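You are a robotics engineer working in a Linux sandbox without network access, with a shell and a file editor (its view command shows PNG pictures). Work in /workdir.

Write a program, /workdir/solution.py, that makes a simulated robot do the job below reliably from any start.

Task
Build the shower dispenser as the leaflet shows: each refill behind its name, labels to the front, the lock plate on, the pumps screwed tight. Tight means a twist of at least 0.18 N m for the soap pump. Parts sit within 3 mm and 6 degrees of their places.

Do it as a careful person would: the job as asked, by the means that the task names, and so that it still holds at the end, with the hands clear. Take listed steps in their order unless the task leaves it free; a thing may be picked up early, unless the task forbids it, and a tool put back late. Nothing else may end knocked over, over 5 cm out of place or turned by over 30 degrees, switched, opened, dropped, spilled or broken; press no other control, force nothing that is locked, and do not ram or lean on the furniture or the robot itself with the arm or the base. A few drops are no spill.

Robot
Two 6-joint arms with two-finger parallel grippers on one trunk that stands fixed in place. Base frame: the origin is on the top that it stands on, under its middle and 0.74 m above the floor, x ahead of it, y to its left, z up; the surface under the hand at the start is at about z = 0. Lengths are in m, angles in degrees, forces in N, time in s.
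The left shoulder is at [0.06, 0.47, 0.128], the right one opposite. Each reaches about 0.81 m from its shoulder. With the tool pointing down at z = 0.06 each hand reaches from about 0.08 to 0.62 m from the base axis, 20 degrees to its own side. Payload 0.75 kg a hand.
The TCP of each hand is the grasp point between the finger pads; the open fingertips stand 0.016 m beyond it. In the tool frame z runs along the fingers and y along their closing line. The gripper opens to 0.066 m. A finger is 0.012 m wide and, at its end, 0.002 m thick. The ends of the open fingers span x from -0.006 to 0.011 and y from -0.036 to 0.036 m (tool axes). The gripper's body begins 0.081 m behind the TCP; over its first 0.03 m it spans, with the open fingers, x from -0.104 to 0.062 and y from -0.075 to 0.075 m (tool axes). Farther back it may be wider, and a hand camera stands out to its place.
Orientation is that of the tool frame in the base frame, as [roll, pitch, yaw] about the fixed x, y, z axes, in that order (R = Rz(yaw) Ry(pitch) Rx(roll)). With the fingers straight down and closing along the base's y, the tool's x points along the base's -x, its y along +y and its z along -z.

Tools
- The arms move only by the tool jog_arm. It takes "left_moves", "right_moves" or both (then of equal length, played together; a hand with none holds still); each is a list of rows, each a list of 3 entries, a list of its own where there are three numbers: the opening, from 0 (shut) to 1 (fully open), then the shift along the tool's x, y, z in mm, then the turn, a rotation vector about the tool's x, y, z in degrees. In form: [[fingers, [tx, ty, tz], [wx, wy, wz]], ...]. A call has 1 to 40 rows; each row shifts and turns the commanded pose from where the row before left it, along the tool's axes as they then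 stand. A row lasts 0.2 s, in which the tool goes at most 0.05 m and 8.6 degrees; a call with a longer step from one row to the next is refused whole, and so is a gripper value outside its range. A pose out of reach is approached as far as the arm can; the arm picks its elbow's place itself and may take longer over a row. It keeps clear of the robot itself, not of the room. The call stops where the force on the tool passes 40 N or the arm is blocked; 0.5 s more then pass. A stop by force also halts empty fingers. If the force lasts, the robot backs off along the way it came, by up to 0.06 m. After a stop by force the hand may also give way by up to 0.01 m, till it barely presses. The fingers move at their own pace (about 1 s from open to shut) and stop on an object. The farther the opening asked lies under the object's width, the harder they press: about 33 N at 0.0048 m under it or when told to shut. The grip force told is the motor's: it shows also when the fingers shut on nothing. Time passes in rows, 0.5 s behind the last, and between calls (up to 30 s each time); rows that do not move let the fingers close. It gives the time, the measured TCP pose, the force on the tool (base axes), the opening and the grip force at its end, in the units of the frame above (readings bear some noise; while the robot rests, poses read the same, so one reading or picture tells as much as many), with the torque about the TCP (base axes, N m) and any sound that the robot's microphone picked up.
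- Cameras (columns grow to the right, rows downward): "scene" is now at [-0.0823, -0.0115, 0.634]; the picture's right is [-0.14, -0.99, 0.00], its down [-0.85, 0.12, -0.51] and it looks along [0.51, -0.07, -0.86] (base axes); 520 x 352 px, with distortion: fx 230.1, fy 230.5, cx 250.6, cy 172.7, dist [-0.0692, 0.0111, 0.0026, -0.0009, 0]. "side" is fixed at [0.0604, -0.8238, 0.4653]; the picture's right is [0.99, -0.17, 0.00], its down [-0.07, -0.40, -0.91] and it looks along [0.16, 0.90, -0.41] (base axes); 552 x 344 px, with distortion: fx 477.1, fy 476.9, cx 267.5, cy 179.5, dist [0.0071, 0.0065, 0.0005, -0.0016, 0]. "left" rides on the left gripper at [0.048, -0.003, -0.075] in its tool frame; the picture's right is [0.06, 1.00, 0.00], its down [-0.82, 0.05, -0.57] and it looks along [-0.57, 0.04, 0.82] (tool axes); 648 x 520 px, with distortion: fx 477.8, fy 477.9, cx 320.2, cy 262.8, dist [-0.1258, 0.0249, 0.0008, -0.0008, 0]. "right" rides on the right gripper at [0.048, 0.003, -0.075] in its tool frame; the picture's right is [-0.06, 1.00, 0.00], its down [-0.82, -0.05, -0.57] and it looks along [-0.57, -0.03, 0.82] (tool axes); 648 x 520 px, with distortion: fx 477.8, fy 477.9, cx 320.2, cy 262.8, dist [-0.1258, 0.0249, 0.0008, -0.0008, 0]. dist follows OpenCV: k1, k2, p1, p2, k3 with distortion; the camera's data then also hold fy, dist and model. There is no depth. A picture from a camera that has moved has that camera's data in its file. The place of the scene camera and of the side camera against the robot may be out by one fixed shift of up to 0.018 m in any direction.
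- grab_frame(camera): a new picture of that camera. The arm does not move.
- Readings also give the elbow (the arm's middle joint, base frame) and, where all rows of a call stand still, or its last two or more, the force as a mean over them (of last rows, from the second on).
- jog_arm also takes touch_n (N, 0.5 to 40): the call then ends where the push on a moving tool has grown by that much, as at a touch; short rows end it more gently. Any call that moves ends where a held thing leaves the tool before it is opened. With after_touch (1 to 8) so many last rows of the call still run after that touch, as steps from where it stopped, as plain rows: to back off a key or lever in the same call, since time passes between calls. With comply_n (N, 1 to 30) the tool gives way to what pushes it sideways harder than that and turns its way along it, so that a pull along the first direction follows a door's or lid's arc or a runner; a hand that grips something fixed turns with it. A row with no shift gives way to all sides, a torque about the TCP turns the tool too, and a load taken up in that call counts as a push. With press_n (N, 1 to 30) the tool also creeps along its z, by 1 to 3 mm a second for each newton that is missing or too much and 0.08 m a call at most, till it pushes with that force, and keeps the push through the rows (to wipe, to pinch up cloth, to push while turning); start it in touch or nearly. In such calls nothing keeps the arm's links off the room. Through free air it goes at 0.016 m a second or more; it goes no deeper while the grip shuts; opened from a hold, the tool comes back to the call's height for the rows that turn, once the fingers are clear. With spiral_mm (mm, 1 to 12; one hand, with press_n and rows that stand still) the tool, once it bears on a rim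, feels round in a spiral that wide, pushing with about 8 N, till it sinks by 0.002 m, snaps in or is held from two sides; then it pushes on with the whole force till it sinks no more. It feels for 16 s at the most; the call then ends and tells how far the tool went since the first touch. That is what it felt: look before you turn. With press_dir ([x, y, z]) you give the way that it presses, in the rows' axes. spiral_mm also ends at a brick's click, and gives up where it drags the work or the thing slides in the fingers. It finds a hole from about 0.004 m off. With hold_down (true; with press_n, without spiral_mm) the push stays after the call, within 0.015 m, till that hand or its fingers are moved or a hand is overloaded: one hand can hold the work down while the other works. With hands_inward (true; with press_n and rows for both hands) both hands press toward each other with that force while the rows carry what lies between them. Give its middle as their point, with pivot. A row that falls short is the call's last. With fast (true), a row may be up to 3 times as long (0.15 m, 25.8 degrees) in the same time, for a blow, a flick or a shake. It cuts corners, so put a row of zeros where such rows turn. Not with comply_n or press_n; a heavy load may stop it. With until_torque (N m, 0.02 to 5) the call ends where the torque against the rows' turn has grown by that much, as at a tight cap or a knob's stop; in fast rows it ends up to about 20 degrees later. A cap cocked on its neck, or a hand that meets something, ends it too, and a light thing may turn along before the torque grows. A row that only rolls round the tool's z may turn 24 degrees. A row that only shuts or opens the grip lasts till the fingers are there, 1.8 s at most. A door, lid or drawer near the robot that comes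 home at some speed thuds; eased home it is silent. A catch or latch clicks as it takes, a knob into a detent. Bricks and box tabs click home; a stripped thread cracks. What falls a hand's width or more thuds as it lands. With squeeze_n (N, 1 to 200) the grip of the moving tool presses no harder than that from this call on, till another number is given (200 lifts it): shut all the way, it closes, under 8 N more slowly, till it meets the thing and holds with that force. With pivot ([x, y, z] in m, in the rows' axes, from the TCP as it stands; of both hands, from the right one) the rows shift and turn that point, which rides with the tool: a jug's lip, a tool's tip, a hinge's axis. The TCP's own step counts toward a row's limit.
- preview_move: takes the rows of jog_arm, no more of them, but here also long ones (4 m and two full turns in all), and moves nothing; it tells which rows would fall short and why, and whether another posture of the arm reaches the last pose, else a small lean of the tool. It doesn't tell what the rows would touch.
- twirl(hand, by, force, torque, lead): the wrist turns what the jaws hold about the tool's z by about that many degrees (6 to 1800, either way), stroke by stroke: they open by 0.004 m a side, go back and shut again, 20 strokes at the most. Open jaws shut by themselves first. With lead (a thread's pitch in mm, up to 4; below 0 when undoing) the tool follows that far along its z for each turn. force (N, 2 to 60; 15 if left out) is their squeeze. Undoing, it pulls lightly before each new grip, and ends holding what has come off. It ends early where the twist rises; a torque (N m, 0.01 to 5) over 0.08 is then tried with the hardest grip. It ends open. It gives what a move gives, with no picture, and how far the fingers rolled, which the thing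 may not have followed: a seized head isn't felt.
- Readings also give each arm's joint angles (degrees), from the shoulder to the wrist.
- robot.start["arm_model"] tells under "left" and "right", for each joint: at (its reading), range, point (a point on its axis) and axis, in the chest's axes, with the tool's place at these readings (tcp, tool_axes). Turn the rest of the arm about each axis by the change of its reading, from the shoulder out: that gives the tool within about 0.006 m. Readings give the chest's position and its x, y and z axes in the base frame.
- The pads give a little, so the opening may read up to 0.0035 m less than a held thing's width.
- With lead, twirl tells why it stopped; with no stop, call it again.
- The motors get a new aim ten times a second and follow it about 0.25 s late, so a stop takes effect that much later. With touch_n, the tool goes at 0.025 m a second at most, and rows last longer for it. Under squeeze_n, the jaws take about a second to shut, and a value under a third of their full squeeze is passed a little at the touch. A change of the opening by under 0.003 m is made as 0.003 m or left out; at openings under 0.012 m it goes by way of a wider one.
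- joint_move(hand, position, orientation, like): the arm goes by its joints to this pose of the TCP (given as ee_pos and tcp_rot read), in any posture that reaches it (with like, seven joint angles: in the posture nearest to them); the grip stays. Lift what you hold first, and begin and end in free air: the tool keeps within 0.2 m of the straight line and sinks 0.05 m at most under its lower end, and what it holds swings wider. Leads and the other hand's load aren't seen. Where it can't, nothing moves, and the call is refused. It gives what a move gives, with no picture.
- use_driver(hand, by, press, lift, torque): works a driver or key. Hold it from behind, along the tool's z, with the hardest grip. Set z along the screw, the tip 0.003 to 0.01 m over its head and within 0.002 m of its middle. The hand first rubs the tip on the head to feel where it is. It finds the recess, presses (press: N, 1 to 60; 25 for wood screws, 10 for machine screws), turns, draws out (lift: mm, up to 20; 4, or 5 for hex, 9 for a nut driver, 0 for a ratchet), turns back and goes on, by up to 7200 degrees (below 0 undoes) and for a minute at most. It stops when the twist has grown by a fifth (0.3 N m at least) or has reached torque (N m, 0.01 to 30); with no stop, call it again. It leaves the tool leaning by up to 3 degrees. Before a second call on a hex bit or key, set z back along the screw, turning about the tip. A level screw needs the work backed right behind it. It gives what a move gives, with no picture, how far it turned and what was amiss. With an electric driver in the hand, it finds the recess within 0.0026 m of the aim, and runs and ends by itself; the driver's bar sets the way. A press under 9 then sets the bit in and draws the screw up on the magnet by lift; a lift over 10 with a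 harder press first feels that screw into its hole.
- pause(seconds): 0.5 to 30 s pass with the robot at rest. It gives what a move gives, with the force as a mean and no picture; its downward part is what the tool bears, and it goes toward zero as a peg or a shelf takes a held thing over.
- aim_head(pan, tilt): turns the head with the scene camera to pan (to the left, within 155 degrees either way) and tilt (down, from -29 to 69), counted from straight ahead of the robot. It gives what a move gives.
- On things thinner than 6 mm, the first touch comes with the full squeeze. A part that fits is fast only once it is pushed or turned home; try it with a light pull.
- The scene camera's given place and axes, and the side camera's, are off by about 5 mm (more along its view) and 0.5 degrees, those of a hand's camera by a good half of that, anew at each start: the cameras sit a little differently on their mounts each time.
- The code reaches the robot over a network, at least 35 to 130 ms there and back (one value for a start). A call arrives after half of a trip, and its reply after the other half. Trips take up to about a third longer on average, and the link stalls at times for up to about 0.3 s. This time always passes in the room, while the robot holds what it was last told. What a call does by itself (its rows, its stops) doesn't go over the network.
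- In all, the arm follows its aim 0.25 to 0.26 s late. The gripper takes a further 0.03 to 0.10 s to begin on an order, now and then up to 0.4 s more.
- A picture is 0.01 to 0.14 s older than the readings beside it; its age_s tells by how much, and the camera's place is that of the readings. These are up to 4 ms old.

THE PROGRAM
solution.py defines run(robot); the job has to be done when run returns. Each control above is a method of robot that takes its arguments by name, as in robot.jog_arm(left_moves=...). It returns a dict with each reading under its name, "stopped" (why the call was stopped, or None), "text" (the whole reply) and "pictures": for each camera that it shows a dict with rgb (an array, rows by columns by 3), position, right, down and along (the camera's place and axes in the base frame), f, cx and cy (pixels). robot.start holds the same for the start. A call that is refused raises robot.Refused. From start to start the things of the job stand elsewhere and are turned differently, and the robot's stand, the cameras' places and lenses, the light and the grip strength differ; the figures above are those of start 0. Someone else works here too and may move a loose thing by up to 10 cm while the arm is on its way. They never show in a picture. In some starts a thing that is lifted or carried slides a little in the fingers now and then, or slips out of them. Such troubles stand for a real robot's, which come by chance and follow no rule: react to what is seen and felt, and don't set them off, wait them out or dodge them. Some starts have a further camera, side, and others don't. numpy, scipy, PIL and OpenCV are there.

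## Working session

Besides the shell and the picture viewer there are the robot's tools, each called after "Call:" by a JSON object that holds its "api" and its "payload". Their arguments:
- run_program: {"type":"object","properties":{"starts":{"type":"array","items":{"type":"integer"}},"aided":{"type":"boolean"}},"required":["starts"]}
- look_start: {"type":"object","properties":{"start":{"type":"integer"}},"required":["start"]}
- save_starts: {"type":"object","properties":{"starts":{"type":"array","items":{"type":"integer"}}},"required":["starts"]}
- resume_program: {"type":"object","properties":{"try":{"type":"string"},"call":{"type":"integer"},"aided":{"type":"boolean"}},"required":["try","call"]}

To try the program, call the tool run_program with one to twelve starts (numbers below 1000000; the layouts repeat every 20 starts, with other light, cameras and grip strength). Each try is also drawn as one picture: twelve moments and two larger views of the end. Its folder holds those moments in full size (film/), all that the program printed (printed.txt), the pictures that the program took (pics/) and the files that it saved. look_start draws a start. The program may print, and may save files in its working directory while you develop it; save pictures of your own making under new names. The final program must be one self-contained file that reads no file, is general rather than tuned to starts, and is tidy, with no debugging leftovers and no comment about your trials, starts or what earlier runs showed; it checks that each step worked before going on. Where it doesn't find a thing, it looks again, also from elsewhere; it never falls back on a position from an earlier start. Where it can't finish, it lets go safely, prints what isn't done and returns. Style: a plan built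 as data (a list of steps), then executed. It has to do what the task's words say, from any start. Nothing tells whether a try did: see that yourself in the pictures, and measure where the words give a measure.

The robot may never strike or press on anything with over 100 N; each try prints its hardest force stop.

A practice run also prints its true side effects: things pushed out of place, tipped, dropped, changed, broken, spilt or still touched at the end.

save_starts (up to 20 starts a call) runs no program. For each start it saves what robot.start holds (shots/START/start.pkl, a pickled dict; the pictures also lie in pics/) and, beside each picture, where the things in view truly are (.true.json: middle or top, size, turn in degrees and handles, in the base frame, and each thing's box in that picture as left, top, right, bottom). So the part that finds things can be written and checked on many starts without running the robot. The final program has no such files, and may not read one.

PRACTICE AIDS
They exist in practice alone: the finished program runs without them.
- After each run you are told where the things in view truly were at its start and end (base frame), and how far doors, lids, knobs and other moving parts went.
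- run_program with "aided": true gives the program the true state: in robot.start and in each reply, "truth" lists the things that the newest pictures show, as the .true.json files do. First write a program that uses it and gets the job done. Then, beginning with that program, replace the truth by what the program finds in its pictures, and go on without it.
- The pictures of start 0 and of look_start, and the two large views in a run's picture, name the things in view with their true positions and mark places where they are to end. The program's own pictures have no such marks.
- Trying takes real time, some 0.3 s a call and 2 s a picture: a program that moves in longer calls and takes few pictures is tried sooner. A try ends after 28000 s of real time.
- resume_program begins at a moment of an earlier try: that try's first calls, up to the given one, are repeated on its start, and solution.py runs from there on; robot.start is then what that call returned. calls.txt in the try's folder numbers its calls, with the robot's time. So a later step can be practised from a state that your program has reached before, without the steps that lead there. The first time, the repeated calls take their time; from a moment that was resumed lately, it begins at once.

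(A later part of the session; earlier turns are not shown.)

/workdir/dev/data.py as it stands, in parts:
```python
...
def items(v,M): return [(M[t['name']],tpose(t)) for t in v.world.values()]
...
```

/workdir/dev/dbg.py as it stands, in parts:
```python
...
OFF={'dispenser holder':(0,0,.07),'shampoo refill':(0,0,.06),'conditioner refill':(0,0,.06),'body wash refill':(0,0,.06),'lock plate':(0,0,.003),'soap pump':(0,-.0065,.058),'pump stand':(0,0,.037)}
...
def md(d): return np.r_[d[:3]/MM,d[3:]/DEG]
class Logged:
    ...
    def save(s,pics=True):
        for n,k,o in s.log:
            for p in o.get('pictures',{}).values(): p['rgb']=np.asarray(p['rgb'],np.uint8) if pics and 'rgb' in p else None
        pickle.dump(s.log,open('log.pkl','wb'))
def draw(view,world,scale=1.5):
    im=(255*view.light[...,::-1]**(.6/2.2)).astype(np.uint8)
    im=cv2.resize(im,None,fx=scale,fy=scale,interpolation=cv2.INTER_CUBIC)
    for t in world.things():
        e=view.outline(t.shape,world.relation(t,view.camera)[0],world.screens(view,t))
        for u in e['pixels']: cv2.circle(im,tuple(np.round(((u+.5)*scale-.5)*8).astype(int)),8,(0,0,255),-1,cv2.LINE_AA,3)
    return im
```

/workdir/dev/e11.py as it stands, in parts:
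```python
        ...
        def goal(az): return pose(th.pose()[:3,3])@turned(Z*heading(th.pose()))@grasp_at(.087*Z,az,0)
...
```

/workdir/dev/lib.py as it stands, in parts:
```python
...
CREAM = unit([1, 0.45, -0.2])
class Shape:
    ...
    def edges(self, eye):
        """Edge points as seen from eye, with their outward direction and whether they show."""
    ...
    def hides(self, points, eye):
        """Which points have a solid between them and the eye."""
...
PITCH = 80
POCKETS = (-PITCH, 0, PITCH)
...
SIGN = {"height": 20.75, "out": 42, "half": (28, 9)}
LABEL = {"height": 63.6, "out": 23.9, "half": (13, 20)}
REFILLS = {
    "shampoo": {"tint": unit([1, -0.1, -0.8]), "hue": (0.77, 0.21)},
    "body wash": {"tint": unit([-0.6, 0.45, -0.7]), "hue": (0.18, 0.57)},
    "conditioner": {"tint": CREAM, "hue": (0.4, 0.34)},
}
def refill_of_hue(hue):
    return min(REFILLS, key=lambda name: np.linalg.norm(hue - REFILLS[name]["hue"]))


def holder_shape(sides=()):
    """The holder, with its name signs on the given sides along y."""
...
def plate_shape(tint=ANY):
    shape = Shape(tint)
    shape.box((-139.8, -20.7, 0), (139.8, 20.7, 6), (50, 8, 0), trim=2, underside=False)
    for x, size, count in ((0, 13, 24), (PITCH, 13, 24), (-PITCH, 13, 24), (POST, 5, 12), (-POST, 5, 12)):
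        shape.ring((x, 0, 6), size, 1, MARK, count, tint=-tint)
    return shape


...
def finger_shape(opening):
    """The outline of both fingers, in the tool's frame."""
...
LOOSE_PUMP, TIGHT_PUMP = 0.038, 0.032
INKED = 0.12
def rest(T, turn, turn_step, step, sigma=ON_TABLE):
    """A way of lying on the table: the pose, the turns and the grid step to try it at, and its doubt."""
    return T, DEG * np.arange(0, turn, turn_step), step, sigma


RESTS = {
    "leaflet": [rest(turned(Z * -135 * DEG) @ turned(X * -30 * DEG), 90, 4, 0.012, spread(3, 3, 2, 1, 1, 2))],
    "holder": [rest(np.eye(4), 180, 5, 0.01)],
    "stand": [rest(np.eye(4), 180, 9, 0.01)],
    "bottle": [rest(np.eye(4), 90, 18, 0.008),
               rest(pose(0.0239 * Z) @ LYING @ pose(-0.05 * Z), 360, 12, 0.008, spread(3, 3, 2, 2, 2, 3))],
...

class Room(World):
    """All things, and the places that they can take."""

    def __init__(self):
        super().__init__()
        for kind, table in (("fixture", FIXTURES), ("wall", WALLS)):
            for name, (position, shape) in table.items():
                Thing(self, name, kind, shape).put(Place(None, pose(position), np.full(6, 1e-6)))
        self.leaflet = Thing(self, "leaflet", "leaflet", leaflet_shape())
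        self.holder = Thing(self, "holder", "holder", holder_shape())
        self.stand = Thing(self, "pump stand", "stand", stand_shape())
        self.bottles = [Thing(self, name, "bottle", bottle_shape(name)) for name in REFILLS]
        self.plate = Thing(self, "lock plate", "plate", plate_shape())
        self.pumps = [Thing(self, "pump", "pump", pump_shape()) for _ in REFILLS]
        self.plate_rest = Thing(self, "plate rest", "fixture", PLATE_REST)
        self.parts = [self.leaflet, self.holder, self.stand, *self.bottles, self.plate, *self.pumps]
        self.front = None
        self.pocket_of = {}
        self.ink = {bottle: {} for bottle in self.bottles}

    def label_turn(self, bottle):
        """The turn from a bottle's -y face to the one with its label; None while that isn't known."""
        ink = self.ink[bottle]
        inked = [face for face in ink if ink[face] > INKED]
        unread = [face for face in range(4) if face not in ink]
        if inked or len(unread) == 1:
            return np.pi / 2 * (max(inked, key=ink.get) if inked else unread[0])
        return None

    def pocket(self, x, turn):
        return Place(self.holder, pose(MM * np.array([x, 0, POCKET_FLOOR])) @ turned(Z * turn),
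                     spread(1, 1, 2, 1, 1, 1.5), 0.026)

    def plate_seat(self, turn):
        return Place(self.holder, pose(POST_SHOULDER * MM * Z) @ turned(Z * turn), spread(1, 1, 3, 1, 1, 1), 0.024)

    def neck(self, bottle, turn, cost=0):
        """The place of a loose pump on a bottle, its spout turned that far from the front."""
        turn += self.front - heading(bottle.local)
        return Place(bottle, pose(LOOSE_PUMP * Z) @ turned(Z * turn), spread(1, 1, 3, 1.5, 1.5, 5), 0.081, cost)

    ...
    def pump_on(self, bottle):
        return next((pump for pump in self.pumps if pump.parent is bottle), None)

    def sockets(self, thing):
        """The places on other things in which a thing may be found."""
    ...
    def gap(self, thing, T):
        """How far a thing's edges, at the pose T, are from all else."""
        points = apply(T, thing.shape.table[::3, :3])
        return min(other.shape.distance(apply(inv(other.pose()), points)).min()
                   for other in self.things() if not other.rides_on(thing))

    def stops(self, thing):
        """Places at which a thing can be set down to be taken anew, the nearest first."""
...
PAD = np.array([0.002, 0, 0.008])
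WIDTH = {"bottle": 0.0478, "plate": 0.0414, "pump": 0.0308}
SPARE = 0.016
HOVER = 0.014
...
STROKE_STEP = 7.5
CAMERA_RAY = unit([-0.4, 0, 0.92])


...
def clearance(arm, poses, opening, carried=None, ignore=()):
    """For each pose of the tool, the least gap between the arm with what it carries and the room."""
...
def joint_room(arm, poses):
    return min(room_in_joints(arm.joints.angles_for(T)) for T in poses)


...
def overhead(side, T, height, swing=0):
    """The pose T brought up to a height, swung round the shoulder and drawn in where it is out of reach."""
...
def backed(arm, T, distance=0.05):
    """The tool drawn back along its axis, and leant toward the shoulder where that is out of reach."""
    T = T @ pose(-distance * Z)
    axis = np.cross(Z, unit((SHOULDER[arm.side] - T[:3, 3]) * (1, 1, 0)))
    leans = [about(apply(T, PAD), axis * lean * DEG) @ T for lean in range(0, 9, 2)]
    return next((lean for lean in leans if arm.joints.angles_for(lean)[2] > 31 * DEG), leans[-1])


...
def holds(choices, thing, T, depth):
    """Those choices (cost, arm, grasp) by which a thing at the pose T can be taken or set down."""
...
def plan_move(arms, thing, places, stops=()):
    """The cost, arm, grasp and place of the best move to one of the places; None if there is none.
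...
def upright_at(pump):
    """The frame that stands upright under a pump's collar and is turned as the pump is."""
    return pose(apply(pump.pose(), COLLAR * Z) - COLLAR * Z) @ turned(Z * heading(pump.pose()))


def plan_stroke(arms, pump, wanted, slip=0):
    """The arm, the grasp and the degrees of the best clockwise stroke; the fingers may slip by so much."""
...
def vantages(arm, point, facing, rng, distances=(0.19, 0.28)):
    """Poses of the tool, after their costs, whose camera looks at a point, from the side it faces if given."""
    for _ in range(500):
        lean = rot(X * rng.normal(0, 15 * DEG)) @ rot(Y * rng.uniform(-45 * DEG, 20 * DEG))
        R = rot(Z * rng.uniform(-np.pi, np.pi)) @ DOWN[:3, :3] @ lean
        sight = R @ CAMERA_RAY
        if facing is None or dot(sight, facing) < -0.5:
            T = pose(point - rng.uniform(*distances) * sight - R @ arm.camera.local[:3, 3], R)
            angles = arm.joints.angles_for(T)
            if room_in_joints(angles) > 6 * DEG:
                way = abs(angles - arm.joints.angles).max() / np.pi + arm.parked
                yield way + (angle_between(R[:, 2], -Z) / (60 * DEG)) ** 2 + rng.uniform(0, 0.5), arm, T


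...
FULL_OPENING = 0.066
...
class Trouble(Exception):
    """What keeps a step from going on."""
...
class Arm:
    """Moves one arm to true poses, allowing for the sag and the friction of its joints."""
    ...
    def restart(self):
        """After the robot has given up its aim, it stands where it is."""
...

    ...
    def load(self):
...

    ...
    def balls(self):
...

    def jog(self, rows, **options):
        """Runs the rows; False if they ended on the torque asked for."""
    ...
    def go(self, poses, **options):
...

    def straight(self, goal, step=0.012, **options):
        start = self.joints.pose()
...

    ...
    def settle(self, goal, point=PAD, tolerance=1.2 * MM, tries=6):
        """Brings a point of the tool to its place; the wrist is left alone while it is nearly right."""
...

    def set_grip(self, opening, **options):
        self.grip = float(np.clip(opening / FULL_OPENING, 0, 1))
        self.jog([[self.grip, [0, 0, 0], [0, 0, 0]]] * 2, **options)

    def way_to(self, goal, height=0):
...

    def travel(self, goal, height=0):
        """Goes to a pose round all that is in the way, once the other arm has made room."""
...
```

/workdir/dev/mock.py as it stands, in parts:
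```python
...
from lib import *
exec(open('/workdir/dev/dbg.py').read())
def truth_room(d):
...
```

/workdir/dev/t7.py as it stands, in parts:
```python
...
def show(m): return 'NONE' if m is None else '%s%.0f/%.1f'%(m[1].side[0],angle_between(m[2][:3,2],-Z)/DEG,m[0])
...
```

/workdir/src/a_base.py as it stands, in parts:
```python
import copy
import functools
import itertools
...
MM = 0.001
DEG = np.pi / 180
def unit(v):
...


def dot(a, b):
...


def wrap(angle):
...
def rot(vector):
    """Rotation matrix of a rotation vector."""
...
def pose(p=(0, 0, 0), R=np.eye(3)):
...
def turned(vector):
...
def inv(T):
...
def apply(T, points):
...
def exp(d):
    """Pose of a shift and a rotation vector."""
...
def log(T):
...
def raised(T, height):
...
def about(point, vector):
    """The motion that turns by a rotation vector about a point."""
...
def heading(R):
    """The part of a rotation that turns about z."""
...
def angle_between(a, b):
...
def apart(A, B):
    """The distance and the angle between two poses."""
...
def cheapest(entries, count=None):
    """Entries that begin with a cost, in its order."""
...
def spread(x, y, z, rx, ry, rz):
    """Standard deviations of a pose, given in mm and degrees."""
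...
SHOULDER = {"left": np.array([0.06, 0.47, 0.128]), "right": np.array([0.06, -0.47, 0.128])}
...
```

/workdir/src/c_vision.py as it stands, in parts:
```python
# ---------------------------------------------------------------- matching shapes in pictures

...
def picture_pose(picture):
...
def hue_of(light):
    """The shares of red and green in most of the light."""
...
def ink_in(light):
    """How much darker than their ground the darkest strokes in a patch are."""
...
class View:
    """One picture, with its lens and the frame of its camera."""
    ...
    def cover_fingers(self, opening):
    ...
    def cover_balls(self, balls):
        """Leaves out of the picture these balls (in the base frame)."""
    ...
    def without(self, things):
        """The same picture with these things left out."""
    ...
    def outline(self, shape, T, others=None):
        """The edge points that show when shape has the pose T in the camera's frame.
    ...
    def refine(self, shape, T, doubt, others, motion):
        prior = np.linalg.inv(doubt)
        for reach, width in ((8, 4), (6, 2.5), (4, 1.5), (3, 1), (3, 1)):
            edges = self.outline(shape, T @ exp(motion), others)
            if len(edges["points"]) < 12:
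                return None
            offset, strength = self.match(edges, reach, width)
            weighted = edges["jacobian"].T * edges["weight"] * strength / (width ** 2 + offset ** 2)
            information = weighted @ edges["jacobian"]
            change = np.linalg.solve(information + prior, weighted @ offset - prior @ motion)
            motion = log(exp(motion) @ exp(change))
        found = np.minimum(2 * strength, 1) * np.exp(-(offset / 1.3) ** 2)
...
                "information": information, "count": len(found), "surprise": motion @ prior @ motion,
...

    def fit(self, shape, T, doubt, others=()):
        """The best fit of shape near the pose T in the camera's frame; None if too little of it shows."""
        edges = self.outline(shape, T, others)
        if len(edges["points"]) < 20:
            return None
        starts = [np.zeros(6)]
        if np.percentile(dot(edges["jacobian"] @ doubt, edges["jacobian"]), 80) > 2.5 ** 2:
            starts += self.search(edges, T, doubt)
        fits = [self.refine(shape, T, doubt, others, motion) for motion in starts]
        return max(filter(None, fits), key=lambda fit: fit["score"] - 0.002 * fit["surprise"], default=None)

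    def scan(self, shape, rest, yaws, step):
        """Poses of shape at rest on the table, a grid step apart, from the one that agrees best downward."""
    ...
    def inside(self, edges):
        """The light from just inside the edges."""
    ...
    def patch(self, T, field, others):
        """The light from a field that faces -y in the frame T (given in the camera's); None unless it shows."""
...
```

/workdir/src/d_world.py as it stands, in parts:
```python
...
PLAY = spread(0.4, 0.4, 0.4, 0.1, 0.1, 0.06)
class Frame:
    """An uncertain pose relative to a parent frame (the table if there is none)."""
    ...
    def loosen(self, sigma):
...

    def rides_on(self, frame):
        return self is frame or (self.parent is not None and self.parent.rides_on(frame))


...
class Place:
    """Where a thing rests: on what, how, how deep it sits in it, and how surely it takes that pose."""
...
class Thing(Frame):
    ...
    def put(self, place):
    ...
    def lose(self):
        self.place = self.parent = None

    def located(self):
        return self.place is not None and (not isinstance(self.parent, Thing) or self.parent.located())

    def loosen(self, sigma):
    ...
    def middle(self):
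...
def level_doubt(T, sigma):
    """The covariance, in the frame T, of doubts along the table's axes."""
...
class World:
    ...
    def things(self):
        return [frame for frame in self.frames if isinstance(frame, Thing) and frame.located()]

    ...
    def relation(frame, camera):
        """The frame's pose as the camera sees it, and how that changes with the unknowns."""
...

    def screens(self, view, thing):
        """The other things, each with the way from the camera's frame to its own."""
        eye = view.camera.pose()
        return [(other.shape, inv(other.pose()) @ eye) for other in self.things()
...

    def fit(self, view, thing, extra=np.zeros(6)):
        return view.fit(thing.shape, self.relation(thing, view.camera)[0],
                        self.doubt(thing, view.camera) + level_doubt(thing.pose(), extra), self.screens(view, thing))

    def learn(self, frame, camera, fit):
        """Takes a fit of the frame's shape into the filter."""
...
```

```bash
cd /workdir && python - <<'E'
p='src/d_world.py'; s=open(p).read()
s=s.replace('''        self.place = self.parent = None

    def located(self):
        return self.place is not None and (not isinstance(self.parent, Thing) or self.parent.located())
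''','''        self.local, self.place, self.parent = self.pose(), None, None
''').replace("frame.located()]","frame.place]")
old=s[s.index('    def screens(self'):s.index('    def fit(self, view')]
s=s.replace(old,'''    def screens(self, view, thing, T=None):
        """The other things, each with the way from the camera's frame to its own, were the thing at T."""
        eye = view.camera.pose()
        moved = eye if T is None else thing.pose() @ inv(T) @ eye
        return [(other.shape, inv(other.pose()) @ (moved if other.rides_on(thing) else eye))
                for other in self.things() if other is not thing and other.kind != "wall"]

''')
open(p,'w').write(s)
p='src/c_vision.py'; s=open(p).read()
s=s.replace('''        return {"pose": T @ exp(motion), "edges": edges, "slope": weighted @ offset - information @ change,
                "information": information, "count": len(found), "surprise": motion @ prior @ motion,
                "score": found @ edges["weight"] / edges["weight"].sum()}''','''        return {"pose": T @ exp(motion), "edges": edges, "count": len(found),
                "information": information, "slope": weighted @ offset - information @ change,
                "score": found @ edges["weight"] / edges["weight"].sum() - 0.003 * motion @ prior @ motion}''')
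s=s.replace('''key=lambda fit: fit["score"] - 0.002 * fit["surprise"], default=None)''','''key=lambda fit: fit["score"], default=None)

    def share(self, shape, fit):
        """How much of the shape's outline a fit could see."""
        return fit["count"] / len(self.outline(shape, fit["pose"])["points"])''')
open(p,'w').write(s)
p='src/e_room.py'; s=open(p).read()
s=s.replace(".located()",".place")
s=s.replace('''        self.pocket_of = {}
        self.ink = {bottle: {} for bottle in self.bottles}
''','''        self.pocket_of = {}
        self.ink = {bottle: {} for bottle in self.bottles}
''').replace("        ink = self.ink[bottle]\n","        ink = {face: np.median(readings) for face, readings in self.ink[bottle].items()}\n")
s=s.replace('''        return min(other.shape.distance(apply(inv(other.pose()), points)).min()
                   for other in self.things() if not other.rides_on(thing))''','''        return min(other.shape.distance(apply(inv(other.pose()), points)).min()
                   for other in self.things() if not other.rides_on(thing))''')
open(p,'w').write(s)
p='src/f_plan.py'; s=open(p).read()
s=s.replace("SPARE = 0.016","SPARE = 0.018").replace("CAMERA_RAY = unit([-0.4, 0, 0.92])\n","")
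s=s.replace("sight = R @ CAMERA_RAY","sight = R @ rot(-Y * rng.uniform(17, 28 if facing is None else 40) * DEG) @ Z")
open(p,'w').write(s)
E
cat > src/h_eyes.py <<'E'
# ---------------------------------------------------------------- looking

HEAD_AIMS = ((0, 62), (30, 60), (-30, 60))
OVERVIEWS = ((0.28, 0.25), (0.14, 0.14), (0.36, 0.06), (0.36, -0.06), (0.14, -0.14), (0.28, -0.3))
SURE, MATCHED, MISSING = 0.62, 0.45, 0.3


def play_of(thing):
    """How far a thing may have shifted unseen."""
    if thing.parent is not None and not isinstance(thing.parent, Thing):
        return spread(4, 4, 6, 8, 8, 8)
    if thing.kind == "pump":
        return spread(4, 4, 4, 4, 4, 30)
    return spread(5, 5, 0, 0, 0, 5) if thing.kind in ("holder", "stand") else spread(5, 5, 5, 3, 3, 5)


class Eyes:
    """Finds the things, keeps their poses true and reads their labels."""

    def __init__(self, robot, room, arms):
        self.robot, self.room, self.arms = robot, room, arms
        self.head, self.aim = Frame(room, None, np.eye(4), PLAY), None
        self.rng = np.random.default_rng(0)
        self.signs, self.unfound = {}, set()
        self.close_looks = {arm: [] for arm in arms}

    def track(self, view, doubted=()):
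        """Corrects the poses by a picture, and gives the score of each thing that should show in it."""
        room, scores = self.room, {}
        things = [thing for thing in room.parts if thing.place and thing is not room.leaflet]
        sizes = {thing: len(view.outline(thing.shape, room.relation(thing, view.camera)[0],
                                         room.screens(view, thing))["points"]) for thing in things}
        for thing in sorted(things, key=lambda thing: -sizes[thing]):
            fit = room.fit(view, thing) if sizes[thing] >= 30 else None
            if fit and (thing in doubted or (fit["score"] < MATCHED and view.share(thing.shape, fit) > 0.6)):
                wide = room.fit(view, thing, play_of(thing))
                if wide and wide["score"] > max(fit["score"] + 0.1, MATCHED) and wide["count"] > 0.8 * fit["count"]:
                    thing.loosen(play_of(thing))
                    fit = wide
            if fit:
                scores[thing] = fit["score"]
                if fit["score"] > MATCHED:
                    room.learn(thing, view.camera, fit)
        return scores

    def read(self, view, thing):
        """Notes what shows of a bottle's label or of the holder's names."""
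        T, others = self.room.relation(thing, view.camera)[0], self.room.screens(view, thing)
        if thing.kind == "holder":
            for side, x in itertools.product((0, 1), POCKETS):
                light = view.patch(T @ pose(x * MM * X) @ turned(Z * side * np.pi), SIGN, others)
                if light is not None:
                    self.signs[side, x] = refill_of_hue(hue_of(light))
        if thing.kind == "bottle" and np.linalg.norm(T[:3, 3]) < 0.38:
            for face in range(4):
                light = view.patch(T @ turned(Z * face * np.pi / 2), LABEL, others)
                if light is not None:
                    white = refill_of_hue(hue_of(light)) == "conditioner"
                    ink = ink_in(light) if thing.name == "conditioner" else float(white)
                    self.room.ink[thing].setdefault(face, []).append(ink)

    def hand_view(self, arm):
        view = arm.view()
        view.cover_fingers(arm.opening)
        view.cover_balls(arm.other.balls())
        return view

    def scene_view(self, aim=HEAD_AIMS[0]):
        if aim != self.aim:
            self.robot.aim_head(pan=aim[0], tilt=aim[1])
        picture = self.robot.grab_frame(camera="scene")["pictures"]["scene"]
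        if aim != self.aim:
            self.head.seat(None, picture_pose(picture), spread(11, 11, 12, 0.5, 0.5, 0.5))
        view = View(picture, self.head)
        for arm in self.arms:
            view.cover_balls(arm.balls())
        if aim != self.aim:
            self.track(view)
        self.aim = aim
        return view

    def see_fingers(self, arm):
        """Finds where a hand's camera sits from the look of the open fingers."""
        fit = arm.view().fit(finger_shape(arm.opening), self.room.relation(arm.tool, arm.camera)[0],
                             self.room.doubt(arm.tool, arm.camera))
        if fit and fit["score"] > MATCHED:
            self.room.learn(arm.tool, arm.camera, fit)
            return True
        return False

    def look(self, arm, *subjects):
        """Looks with a hand's camera, and makes sure that the subjects are where they should be."""
        view = self.hand_view(arm)
        scores = self.track(view, subjects)
        for thing in scores:
            if scores[thing] > MATCHED:
                self.read(view, thing)
        for thing in subjects:
            if scores.get(thing, 1) < MISSING:
                if thing.parent is not arm.tool:
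                    thing.lose()
                raise Trouble(f"the {thing.name} is not where it was")
        return scores

    def glance(self):
        """Makes sure by the head's camera that nothing on the table has been moved."""
        view, room = self.scene_view(), self.room
        for thing in room.parts:
            if thing.place and thing.parent is None:
                fit = room.fit(view, thing, spread(2, 2, 1, 0.5, 0.5, 1))
                if fit and fit["score"] < SURE and view.share(thing.shape, fit) > 0.5:
                    merit, _, other = self.detect(view, thing)
                    if fit["score"] < MISSING or (merit > MATCHED and other["score"] > fit["score"] + 0.15):
                        thing.lose()
                        raise Trouble(f"the {thing.name} has been moved")

    def go_and_see(self, arms, points, facing=None, **options):
        """Takes a hand to a vantage from which all the points show."""
        things = [(thing.shape, inv(thing.pose())) for thing in self.room.things()] if len(points) > 1 else []
        choices = [choice for arm in arms if not arm.load()
                   for choice in vantages(arm, np.mean(points, 0), facing, self.rng, **options)]
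        for _, arm, T in cheapest(choices):
            eye = apply(T, arm.camera.local[:3, 3])
            if (not any(shape.hides(apply(back, points), apply(back, eye)).any() for shape, back in things)
                    and clearance(arm, [T], FULL_OPENING)[0] > 0.03 and arm.way_to(T)):
                arm.open_wide()
                arm.travel(T)
                return arm
        return None

    def inspect(self, arm, thing):
        """Looks at a thing from close by."""
        if not self.go_and_see([arm], [thing.middle()]):
            raise Trouble(f"the {thing.name} can't be looked at")
        if self.look(arm, thing).get(thing, 0) > MATCHED:
            self.close_looks[arm].append(thing)

    def inspect_field(self, thing, T, field):
        """Looks at a field that faces -y in the frame T of a thing; False if there is no vantage."""
        T = thing.pose() @ T
        corners = [(x * field["half"][0], -field["out"] - 3, field["height"] + z * field["half"][1])
                   for x, z in itertools.product((-1.4, 0, 1.4), (-1.2, 1.2))]
        arm = self.go_and_see(self.arms, apply(T, MM * np.array(corners)), -T[:3, 1])
        if arm:
            self.look(arm, thing)
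        return arm is not None

    def match(self, view, thing, place):
        """The merit of a place for a thing, the place and the fit there."""
        T = place.pose()
        doubt = level_doubt(T, np.hypot(place.sigma, spread(5, 5, 6, 1.5, 1.5, 4)))
        fit = view.fit(thing.shape, inv(view.camera.pose()) @ T, doubt, self.room.screens(view, thing, T))
        if not fit or (thing.kind == "bottle" and refill_of_hue(hue_of(view.inside(fit["edges"]))) != thing.name):
            return 0, place, fit
        return fit["score"] * min(view.share(thing.shape, fit) / 0.7, 1) ** 0.5, place, fit

    def detect(self, view, thing):
        """The best match for a thing anywhere in the picture."""
        room = self.room
        matches = [(0, None, None)] + [self.match(view, thing, place) for place in room.sockets(thing)]
        clear = view.without(other for other in room.things() if other.kind != "wall" and not other.rides_on(thing))
        for resting, yaws, step, sigma in RESTS[thing.kind]:
            if max(match[0] for match in matches) > SURE:
                break
            poses = clear.scan(SOUGHT.get(thing.kind, thing.shape), resting, yaws, step)
            poses = (T for T in poses if thing is room.leaflet or room.gap(thing, T) > -0.012)
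            for T in itertools.islice(poses, 12):
                if thing.kind in ("holder", "stand") and dot(T[:3, 0], thing.pose()[:3, 0]) < 0:
                    T = T @ turned(Z * np.pi)
                matches.append(self.match(view, thing, Place(None, T, sigma)))
        return max(matches, key=lambda match: match[0])

    def find(self, view, thing, least):
        merit, place, fit = self.detect(view, thing)
        if merit > least:
            thing.put(place)
            if place.parent is None:
                thing.loosen(spread(30, 30, 0, 0, 0, 15))
            self.room.learn(thing, view.camera, fit)
            thing.loosen(place.sigma / 2)
            self.room.note_found(thing)
            self.read(view, thing)

    def overviews(self):
        """One picture of the table after another: from the head, then from the hands."""
        for aim in HEAD_AIMS:
            yield self.scene_view(aim)
        for x, y in OVERVIEWS:
            arm = self.go_and_see([self.arms[y < 0]], [(x, y, 0.03)], distances=(0.28, 0.36))
            if arm:
                view = self.hand_view(arm)
                self.track(view)
                yield view

    def locate(self):
        """Finds whatever isn't located."""
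        lost = [thing for thing in self.room.parts if not thing.place and thing not in self.unfound]
        if not lost:
            return
        for arm in self.arms:
            arm.park()
        for view in self.overviews():
            for thing in lost:
                if not thing.place:
                    self.find(view, thing, SURE if view.camera is self.head else MATCHED + 0.05)
            if all(thing.place for thing in lost):
                return
        self.unfound.update(thing for thing in lost if not thing.place)


E
cat > src/i_hands.py <<'E'
# ---------------------------------------------------------------- handling

THREAD_TURN, THREAD_PITCH = 720, 0.003
RUN_IN, OVERRUN = 25, 20
FIRM_TWIST = 0.3
NUDGES = ((0, 0, 0), (0, 0, 0), (0, 1, 0.5), (0, -1, -0.5), (1, 0, 0), (-1, 0, 0))


class Hands:
    """Takes things, sets them into their places and screws the pumps on."""

    def __init__(self, room, arms, eyes):
        self.room, self.arms, self.eyes = room, arms, eyes
        self.threads, self.misfits = {}, []

    def close_on(self, arm, thing, goal, second_look):
        """Brings the open fingers round a thing, to the pose that goal gives, and shuts them."""
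        arm.set_grip(WIDTH[thing.kind] + SPARE)
        arm.travel(backed(arm, goal()))
        self.eyes.look(arm, thing)
        if second_look:
            self.eyes.glance()
            arm.straight(backed(arm, goal(), 0.025))
            arm.settle(backed(arm, goal(), 0.025), tries=2)
            self.eyes.look(arm, thing)
        else:
            arm.settle(backed(arm, goal()), tolerance=3 * MM, tries=2)
        arm.straight(goal())
        arm.settle(goal())
        arm.set_grip(0)
        if abs(arm.opening - WIDTH[thing.kind]) > 0.005:
            thing.lose()
            raise Trouble(f"the fingers didn't close on the {thing.name}")

    def let_go(self, arm, thing, place):
        arm.set_grip(WIDTH[thing.kind] + SPARE)
        thing.put(place)
        if place.parent:
            place.parent.root().loosen(spread(1, 1, 0, 0, 0, 0.5))
        arm.restart()
        arm.straight(backed(arm, arm.pose()))
        self.eyes.look(arm, thing)

    def pick(self, arm, thing, grasp):
        self.close_on(arm, thing, lambda: thing.pose() @ grasp, second_look=True)
        lift = max(thing.place.depth + HOVER, 0.03)
        thing.put(Place(arm.tool, inv(arm.pose()) @ thing.pose(), spread(2, 2, 2, 2.5, 2.5, 2.5)))
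        arm.straight(raised(arm.pose(), lift))
        arm.joints.loosen(np.full(6, 0.1 * DEG))
        self.eyes.look(arm, thing)

    @staticmethod
    def lower(arm, thing, target, depth):
        """Lowers a held thing toward its target, steering it, till it sinks no more."""
        seat, foot = target @ inv(thing.local), thing.local[:3, 3]
        height, trim, stuck = -arm.miss(seat, foot)[2], np.zeros(3), 0
        while stuck < (1 if height < 0.003 else 4) and height > -0.006:
            free = height > depth + 0.006
            step = 0.004 if height > depth - 0.006 else 0.015 if 0.025 < height < depth - 0.015 else 0.008
            arm.straight(pose(trim) @ raised(seat, height - step - 0.002 * stuck), step=0.004, free=free)
            miss = arm.miss(seat, foot)
            if not free:
                trim = np.clip(trim + 0.6 * miss * (1, 1, 0), -0.004, 0.004)
            stuck = stuck + 1 if height + miss[2] < 0.001 else 0
            height = -miss[2]

    def set_down(self, arm, thing, place):
        subjects = [thing] + [place.parent] * (place.parent is not None)

        def hover():
            return raised(place.pose(), place.depth + HOVER) @ inv(thing.local)

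        arm.travel(hover())
        thing.loosen(spread(0.5, 0.5, 0.5, 1, 1, 0.5))
        self.eyes.look(arm, *subjects)
        self.eyes.glance()
        for x, y, turn in NUDGES:
            if joint_room(arm, [hover(), place.pose() @ inv(thing.local)]) < 0:
                break
            arm.settle(hover(), thing.local[:3, 3])
            self.eyes.look(arm, *subjects)
            self.lower(arm, thing, place.pose() @ exp(spread(x, y, 0, 0, 0, turn)), place.depth)
            thing.loosen(spread(0.5, 0.5, 1, 1, 1, 0.5))
            self.eyes.look(arm, *subjects)
            if thing.pose()[2, 3] < place.pose()[2, 3] + 0.005:
                return self.let_go(arm, thing, place)
            arm.straight(hover())
        self.misfits.append(thing)
        raise Trouble(f"the {thing.name} doesn't go in")

    def best_move(self, thing, places):
        """The move that brings a thing to one of the places, or nearer to that."""
        stuck = self.misfits.count(thing) >= 2
        direct = None if stuck else plan_move(self.arms, thing, places)
        if direct and (direct[0] < 3 or thing.parent in [arm.tool for arm in self.arms]):
            return direct
        relay = plan_move(self.arms, thing, places, self.room.stops(thing))
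        return min(filter(None, (direct, relay)), key=lambda move: move[0], default=None)

    def bring(self, things, places):
        """Brings the handiest of the things to one of the places, or to a stop on the way."""
        if any(arm.load() for arm in self.arms):
            held = next(arm.load() for arm in self.arms if arm.load())
            if held not in things:
                return self.put_aside()
            things = [held]
        moves = [(*move, thing) for thing in things if thing.place for move in [self.best_move(thing, places)] if move]
        if not moves:
            self.put_aside()
            raise Trouble("no grasp leads there")
        _, arm, grasp, place, thing = cheapest(moves)[0]
        if not arm.load():
            self.pick(arm, thing, grasp)
        self.set_down(arm, thing, place)
        self.misfits = []

    def put_aside(self):
        """Sets down on a free spot whatever is held."""
        for arm in self.arms:
            thing = arm.load()
            move = thing and plan_move([arm], thing, [], self.room.stops(thing))
            if move:
                self.set_down(arm, thing, move[3])

    def screwed(self, bottle):
        """The degrees by which the pump on a bottle has been turned since it was set on."""
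        spout = heading(self.room.pump_on(bottle).local)
        thread = self.threads.setdefault(bottle, {"set at": spout, "turn": 0, "tight": False})
        return thread["turn"] + wrap(thread["set at"] - spout - thread["turn"] * DEG) / DEG

    @staticmethod
    def twist(arm):
        """The torque against a clockwise turn about the pads."""
        force, torque = (np.array(arm.reply[arm.side + key]) for key in ("_ft_force", "_ft_torque"))
        return (torque - np.cross(arm.pose()[:3, :3] @ PAD, force))[2]

    def screw(self, bottle):
        """One stroke on a bottle's pump: a long one, or near the thread's end a slow one that tightens."""
        pump, before = self.room.pump_on(bottle), self.screwed(bottle)
        thread, left = self.threads[bottle], THREAD_TURN - before
        last = left < RUN_IN + 15 or thread.get("stopped")
        wanted = max(min(left, RUN_IN + 15), 15) + OVERRUN if last else left - RUN_IN
        stroke = plan_stroke(self.arms, pump, wanted, OVERRUN + 10 if last else 0)
        if stroke is None:
            raise Trouble("the pump can't be reached")
        arm, grasp, turn = stroke
        self.close_on(arm, pump, lambda: upright_at(pump) @ grasp, second_look=False)
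        start, twists = arm.joints.pose(), []
        angles = np.linspace(0, turn, int(turn / (2 if last else STROKE_STEP)) + 2)[1:]
        poses = [raised(about(apply(start, PAD), -Z * angle * DEG) @ start, -THREAD_PITCH * angle / 360)
                 for angle in angles]
        if last:
            for i in range(0, len(poses), 2):
                arm.go(poses[i:i + 2], free=False)
                twists.append(self.twist(arm))
                if twists[-1] - np.median(twists[:3]) > FIRM_TWIST:
                    break
        else:
            arm.go(poses, free=False, until_torque=0.3)
        turned_by = (15 - heading(arm.joints.pose() @ inv(start)) / DEG) % 360 - 15
        followed = np.clip(left, turned_by - OVERRUN, turned_by) if last else turned_by
        thread["turn"] = before + followed
        sunk = min(thread["turn"], THREAD_TURN) / 360 * THREAD_PITCH
        local = pose((LOOSE_PUMP - sunk) * Z) @ turned(Z * (heading(pump.local) - followed * DEG))
        self.let_go(arm, pump, Place(bottle, local, spread(1, 1, 2, 1.5, 1.5, 10), pump.place.depth))
        gained = self.screwed(bottle) - before
        thread["stopped"] = not last and gained < min(20, turn / 2)
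        thread["tight"] = bool(last and turned_by - gained > 6 and max(twists) - min(twists) > 0.18)

    def recover(self):
        """Gets both hands clear after a mishap."""
        for arm in self.arms:
            if not arm.parked:
                if arm.load():
                    arm.straight(overhead(arm.side, arm.pose(), arm.pose()[2, 3] + 0.03))
                else:
                    if arm.grip == 0 and arm.opening > 0.004:
                        arm.set_grip(arm.opening + SPARE)
                    arm.straight(backed(arm, arm.pose(), 0.04))
                arm.park()


E
cat > src/j_job.py <<'E'
# ---------------------------------------------------------------- the plan

TRIES = 14


@dataclass
class Step:
    """A step is taken again and again until its check holds."""
    name: str
    action: object
    check: object
    arguments: tuple = ()


class Job:
    """The actions and checks of which the plan is made."""

    def __init__(self, robot):
        self.room = Room()
        self.arms = [Arm(robot, self.room, side) for side in SHOULDER]
        self.arms[0].other, self.arms[1].other = reversed(self.arms)
        self.eyes = Eyes(robot, self.room, self.arms)
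        self.hands = Hands(self.room, self.arms, self.eyes)
        self.mounted, self.reviewed = set(), set()

    def see_fingers(self, arm):
        arm.open_wide()
        if self.eyes.see_fingers(arm):
            self.mounted.add(arm)
        else:
            self.eyes.inspect(arm, self.room.holder)

    def fingers_seen(self, arm):
        return arm in self.mounted

    def look_over(self, arm, thing, _count):
        self.eyes.inspect(arm, thing)

    def looked_over(self, arm, thing, count):
        return self.eyes.close_looks[arm].count(thing) >= count

    def read_names(self):
        signs = self.eyes.signs
        unread = [sign for sign in itertools.product((0, 1), (0, -PITCH, PITCH)) if sign not in signs]
        if not any(self.eyes.inspect_field(self.room.holder, pose(x * MM * X) @ turned(Z * side * np.pi), SIGN)
                   for side, x in unread):
            signs.clear()
            raise Trouble("the names can't be read")

    def names_read(self):
        for side in (0, 1):
            pockets = {self.eyes.signs.get((side, x)): x for x in POCKETS}
            if self.room.front is None and set(pockets) == set(REFILLS):
                self.room.name_pockets(side, pockets)
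        return self.room.front is not None

    def read_label(self, bottle):
        faces = [face for face in range(4) if face not in self.room.ink[bottle]]
        if not any(self.eyes.inspect_field(bottle, turned(Z * face * np.pi / 2), LABEL) for face in faces):
            self.hands.bring([bottle], self.room.stops(bottle)[8:40]) if faces else self.room.ink[bottle].clear()

    def label_read(self, bottle):
        return bottle.place is not None and self.room.label_turn(bottle) is not None

    def fit_refill(self, bottle):
        if not self.label_read(bottle):
            return self.read_label(bottle)
        self.hands.bring([bottle], [self.room.own_pocket(bottle)])

    def refill_fitted(self, bottle):
        return self.label_read(bottle) and sits_in(bottle, self.room.own_pocket(bottle))

    def review_label(self, bottle):
        if not self.refill_fitted(bottle):
            return self.fit_refill(bottle)
        face = round((self.room.front - heading(bottle.local)) / (np.pi / 2)) % 4
        if np.median(self.room.ink[bottle].get(face, [0])) < INKED:
            self.eyes.inspect_field(bottle, turned(Z * face * np.pi / 2), LABEL)
        self.reviewed.add(bottle)

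    def label_reviewed(self, bottle):
        return bottle in self.reviewed and self.refill_fitted(bottle)

    def fit_plate(self):
        self.hands.bring([self.room.plate], [self.room.plate_seat(turn) for turn in (0, np.pi)])

    def plate_fitted(self):
        return any(sits_in(self.room.plate, self.room.plate_seat(turn)) for turn in (0, np.pi))

    def set_pump(self, bottle):
        room = self.room
        loose = [pump for pump in room.pumps if pump.parent not in room.bottles]
        self.hands.threads.pop(bottle, None)
        self.hands.bring(loose, [room.neck(bottle, DEG)])

    def pump_set(self, bottle):
        return self.room.pump_on(bottle) is not None

    def screw_pump(self, bottle):
        (self.hands.screw if self.pump_set(bottle) else self.set_pump)(bottle)

    def pump_tight(self, bottle):
        return self.pump_set(bottle) and self.hands.threads.get(bottle, {}).get("tight", False)

    def park(self):
        self.hands.put_aside()
        for arm in self.arms:
            arm.park()

    def parked(self):
        return all(arm.parked and not arm.load() for arm in self.arms)

    def survey_plan(self):
        room, (left, right) = self.room, self.arms
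        return [
            Step("see the right fingers", self.see_fingers, self.fingers_seen, (right,)),
            Step("see the left fingers", self.see_fingers, self.fingers_seen, (left,)),
            Step("look over the pumps", self.look_over, self.looked_over, (right, room.stand, 2)),
            Step("look over the holder", self.look_over, self.looked_over, (right, room.holder, 2)),
            Step("look over the holder", self.look_over, self.looked_over, (left, room.holder, 2)),
            Step("read the names", self.read_names, self.names_read),
            *(Step(f"find the {bottle.name} label", self.read_label, self.label_read, (bottle,))
              for bottle in room.bottles),
        ]

    def assembly_plan(self):
        """The leaflet's steps; of like parts, the one that has to be reached over the others goes first."""
        room = self.room
        bottles = sorted(room.bottles, key=lambda bottle: room.pocket(room.pocket_of[bottle.name], 0).pose()[1, 3])
        steps = [Step(f"put the {bottle.name} behind its name", self.fit_refill, self.refill_fitted, (bottle,))
                 for bottle in bottles]
        steps += [Step(f"see the {bottle.name} label in front", self.review_label, self.label_reviewed, (bottle,))
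                  for bottle in bottles]
        steps += [Step("put the lock plate on", self.fit_plate, self.plate_fitted)]
        for bottle in reversed(bottles):
            steps += [Step(f"set a pump on the {bottle.name}", self.set_pump, self.pump_set, (bottle,)),
                      Step(f"screw the {bottle.name} pump tight", self.screw_pump, self.pump_tight, (bottle,))]
        return steps

    def take(self, step):
        """Takes a step till it is done; False if it can't be."""
        for _ in range(TRIES):
            try:
                self.eyes.locate()
                if step.check(*step.arguments):
                    return True
                step.action(*step.arguments)
            except Trouble as trouble:
                print(f"{step.name}: {trouble}")
                with contextlib.suppress(Trouble):
                    self.hands.recover()
        return step.check(*step.arguments)


def sits_in(thing, place):
    distance, angle = apart(thing.pose(), place.pose())
    return thing.parent is place.parent and distance < 3 * MM and angle < 5 * DEG


def run(robot):
    job = Job(robot)
    plan = job.survey_plan()
    if all(map(job.take, plan)):
        plan = job.assembly_plan()
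        all(map(job.take, plan))
    job.take(Step("clear the hands", job.park, job.parked))
    undone = [step.name for step in plan if not step.check(*step.arguments)]
    print("Not done: " + "; ".join(undone) if undone else "The dispenser is built.")
E
python - <<'E'
p='/workdir/src/a_base.py'; s=open(p).read()
s=s.replace('import copy\n','import contextlib\nimport copy\n'); open(p,'w').write(s)
p='/workdir/src/d_world.py'; s=open(p).read()
s=s.replace('''    def rides_on(self, frame):''','''    def root(self):
        return self.parent.root() if self.parent else self

    def rides_on(self, frame):'''); open(p,'w').write(s)
p='/workdir/src/e_room.py'; s=open(p).read()
s=s.replace('''

class Room(World):''','''SOUGHT = {"plate": plate_shape(CREAM)}


class Room(World):''')
s=s.replace('''    def label_turn(self''','''    def note_found(self, thing):
        """A bottle that is found anew may show any face; a plate that is found raised lies on its rest."""
        if thing.kind == "bottle":
            self.ink[thing] = {}
        if thing is self.plate and not self.plate_rest.place and thing.parent is None and thing.pose()[2, 3] > 0.008:
            self.plate_rest.put(Place(None, thing.pose(), np.full(6, 1e-6)))

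    def name_pockets(self, side, pockets):
        self.front, self.pocket_of = side * np.pi, pockets
        self.holder.shape = holder_shape([2 * side - 1])

    def label_turn(self''')
s=s.replace('''    def plate_seat(self''','''    def own_pocket(self, bottle):
        return self.pocket(self.pocket_of[bottle.name], self.front - self.label_turn(bottle))

    def plate_seat(self''')
open(p,'w').write(s)
p='/workdir/src/g_arm.py'; s=open(p).read()
s=s.replace('''    def set_grip(self, opening, **options):
        self.grip = float(np.clip(opening / FULL_OPENING, 0, 1))
        self.jog([[self.grip, [0, 0, 0], [0, 0, 0]]] * 2, **options)
''','''    def set_grip(self, opening):
        grip = float(np.clip(opening / FULL_OPENING, 0, 1))
        if grip != self.grip:
            self.grip = grip
            self.jog([[grip, [0, 0, 0], [0, 0, 0]]] * 2)

    def open_wide(self):
        self.set_grip(FULL_OPENING)
''')
open(p,'w').write(s)
E
cat > dev/spy.py <<'E'
NAMES={'holder':'dispenser holder','plate':'lock plate','pump':'soap pump','stand':'pump stand'}
def _err(th):
    n=NAMES.get(th.kind,th.name+' refill'); ts=[t for t in (_R.truth or []) if t['name']==n]
    if not ts: return ''
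    c=apply(th.pose(),OFF[n]); t=min(ts,key=lambda t:np.linalg.norm(c-t['centre'])); per=90 if th.kind=='bottle' else 360 if th.kind=='pump' else 180
    return '{%.1f %.1f %.1f %.1f t%.0f/%d}'%(*((c-t['centre'])/MM),(heading(th.pose())/DEG-t['yaw']+per/2)%per-per/2,angle_between(th.pose()[:3,2],Z)/DEG,t['tilt'])
def _n(): return '#%d'%(len(_R.log)-1)
def spy(cls,name,after=None,before=None):
    f=getattr(cls,name); static=isinstance(cls.__dict__[name],staticmethod)
    def g(*a,**k):
        if before: before(*a,**k)
        o=f(*a,**k)
        if after: after(o,*a,**k)
        return o
    setattr(cls,name,staticmethod(g) if static else g)
def _track(o,s,view,doubted=()):
    print(_n(),'  see',' '.join('%s%s %.2f%s'%('*'*(t in doubted),t.name[:5],v,_err(t) if t in doubted else '') for t,v in o.items()))
    cv2.imwrite('v%03d.jpg'%(len(_R.log)-1),draw(view,s.room,1))
spy(Eyes,'track',_track)
spy(Eyes,'detect',lambda o,s,v,t:print(_n(),'  detect',t.name,'%.2f'%o[0],o[1] and (o[1].parent and o[1].parent.name,o[1].pose()[:3,3]/MM)))
spy(Job,'take',lambda o,s,st:o or print('FAILED',st.name),lambda s,st:print(_n(),'t=%.0f cpu=%.0f'%(max(o.get('time_s',0) for _,_,o in _R.log[-9:]),time.process_time()),'STEP',st.name))
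spy(Job,'assembly_plan',None,lambda s:print(' signs',s.eyes.signs,'ink',{b.name:{f:np.round(v,2).tolist() for f,v in i.items()} for b,i in s.room.ink.items()},'offsets',[a.joints.offsets/DEG for a in s.arms]))
spy(Hands,'pick',lambda o,s,a,t,g:print(_n(),'  picked',a.opening,'in hand',md(log(g@t.local))),lambda s,a,t,g:print(_n(),' pick',t.name,a.side,'tilt %.0f'%(angle_between(g[:3,2],-Z)/DEG)))
spy(Hands,'set_down',lambda o,s,a,t,p:print(_n(),'  set',md(log(inv(p.pose())@t.pose()))),lambda s,a,t,p:print(_n(),' set_down',t.name,'on',p.parent and p.parent.name,p.pose()[:3,3]/MM))
spy(Hands,'lower',lambda o,a,t,T,d:print(_n(),'  lowered',md(log(inv(T)@t.pose())),a.reply[a.side+'_ft_force']),lambda a,t,T,d:print(_n(),'  lower from',md(log(inv(T)@t.pose()))))
spy(Hands,'twist',lambda o,a:_TW.append(round(float(o),2)))
_TW=[]
def _screw(o,s,b):
    print(_n(),'  stroke',[a.side for a in s.arms if not a.parked],'now %.0f'%s.screwed(b),'guess %.0f'%s.threads[b]['turn'],'z %.1f'%(s.room.pump_on(b).local[2,3]/MM),'tight',s.threads[b]['tight'],_TW); _TW.clear()
spy(Hands,'screw',_screw)
_run=run
def run(robot):
    global _R
    _R=Logged(robot)
    try: _run(_R)
    except Exception: traceback.print_exc(file=__import__('sys').stdout)
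    finally:
        _R.save(False); print('\n'*60+'END calls',len(_R.log),'cpu %.0f'%time.process_time())
E
python - <<'E'
p='/workdir/dev/dbg.py'; s=open(p).read()
s=s.replace("    for t in world.things():\n        e=view","    for t in world.things():\n        if not len(t.shape.table): continue\n        e=view"); open(p,'w').write(s)
E
python dev/build.py dbg spy && python -c "import solution" && python -m pyflakes dev/lib.py 2>&1 | head
```

```text
python3.13: No module named pyflakes
```

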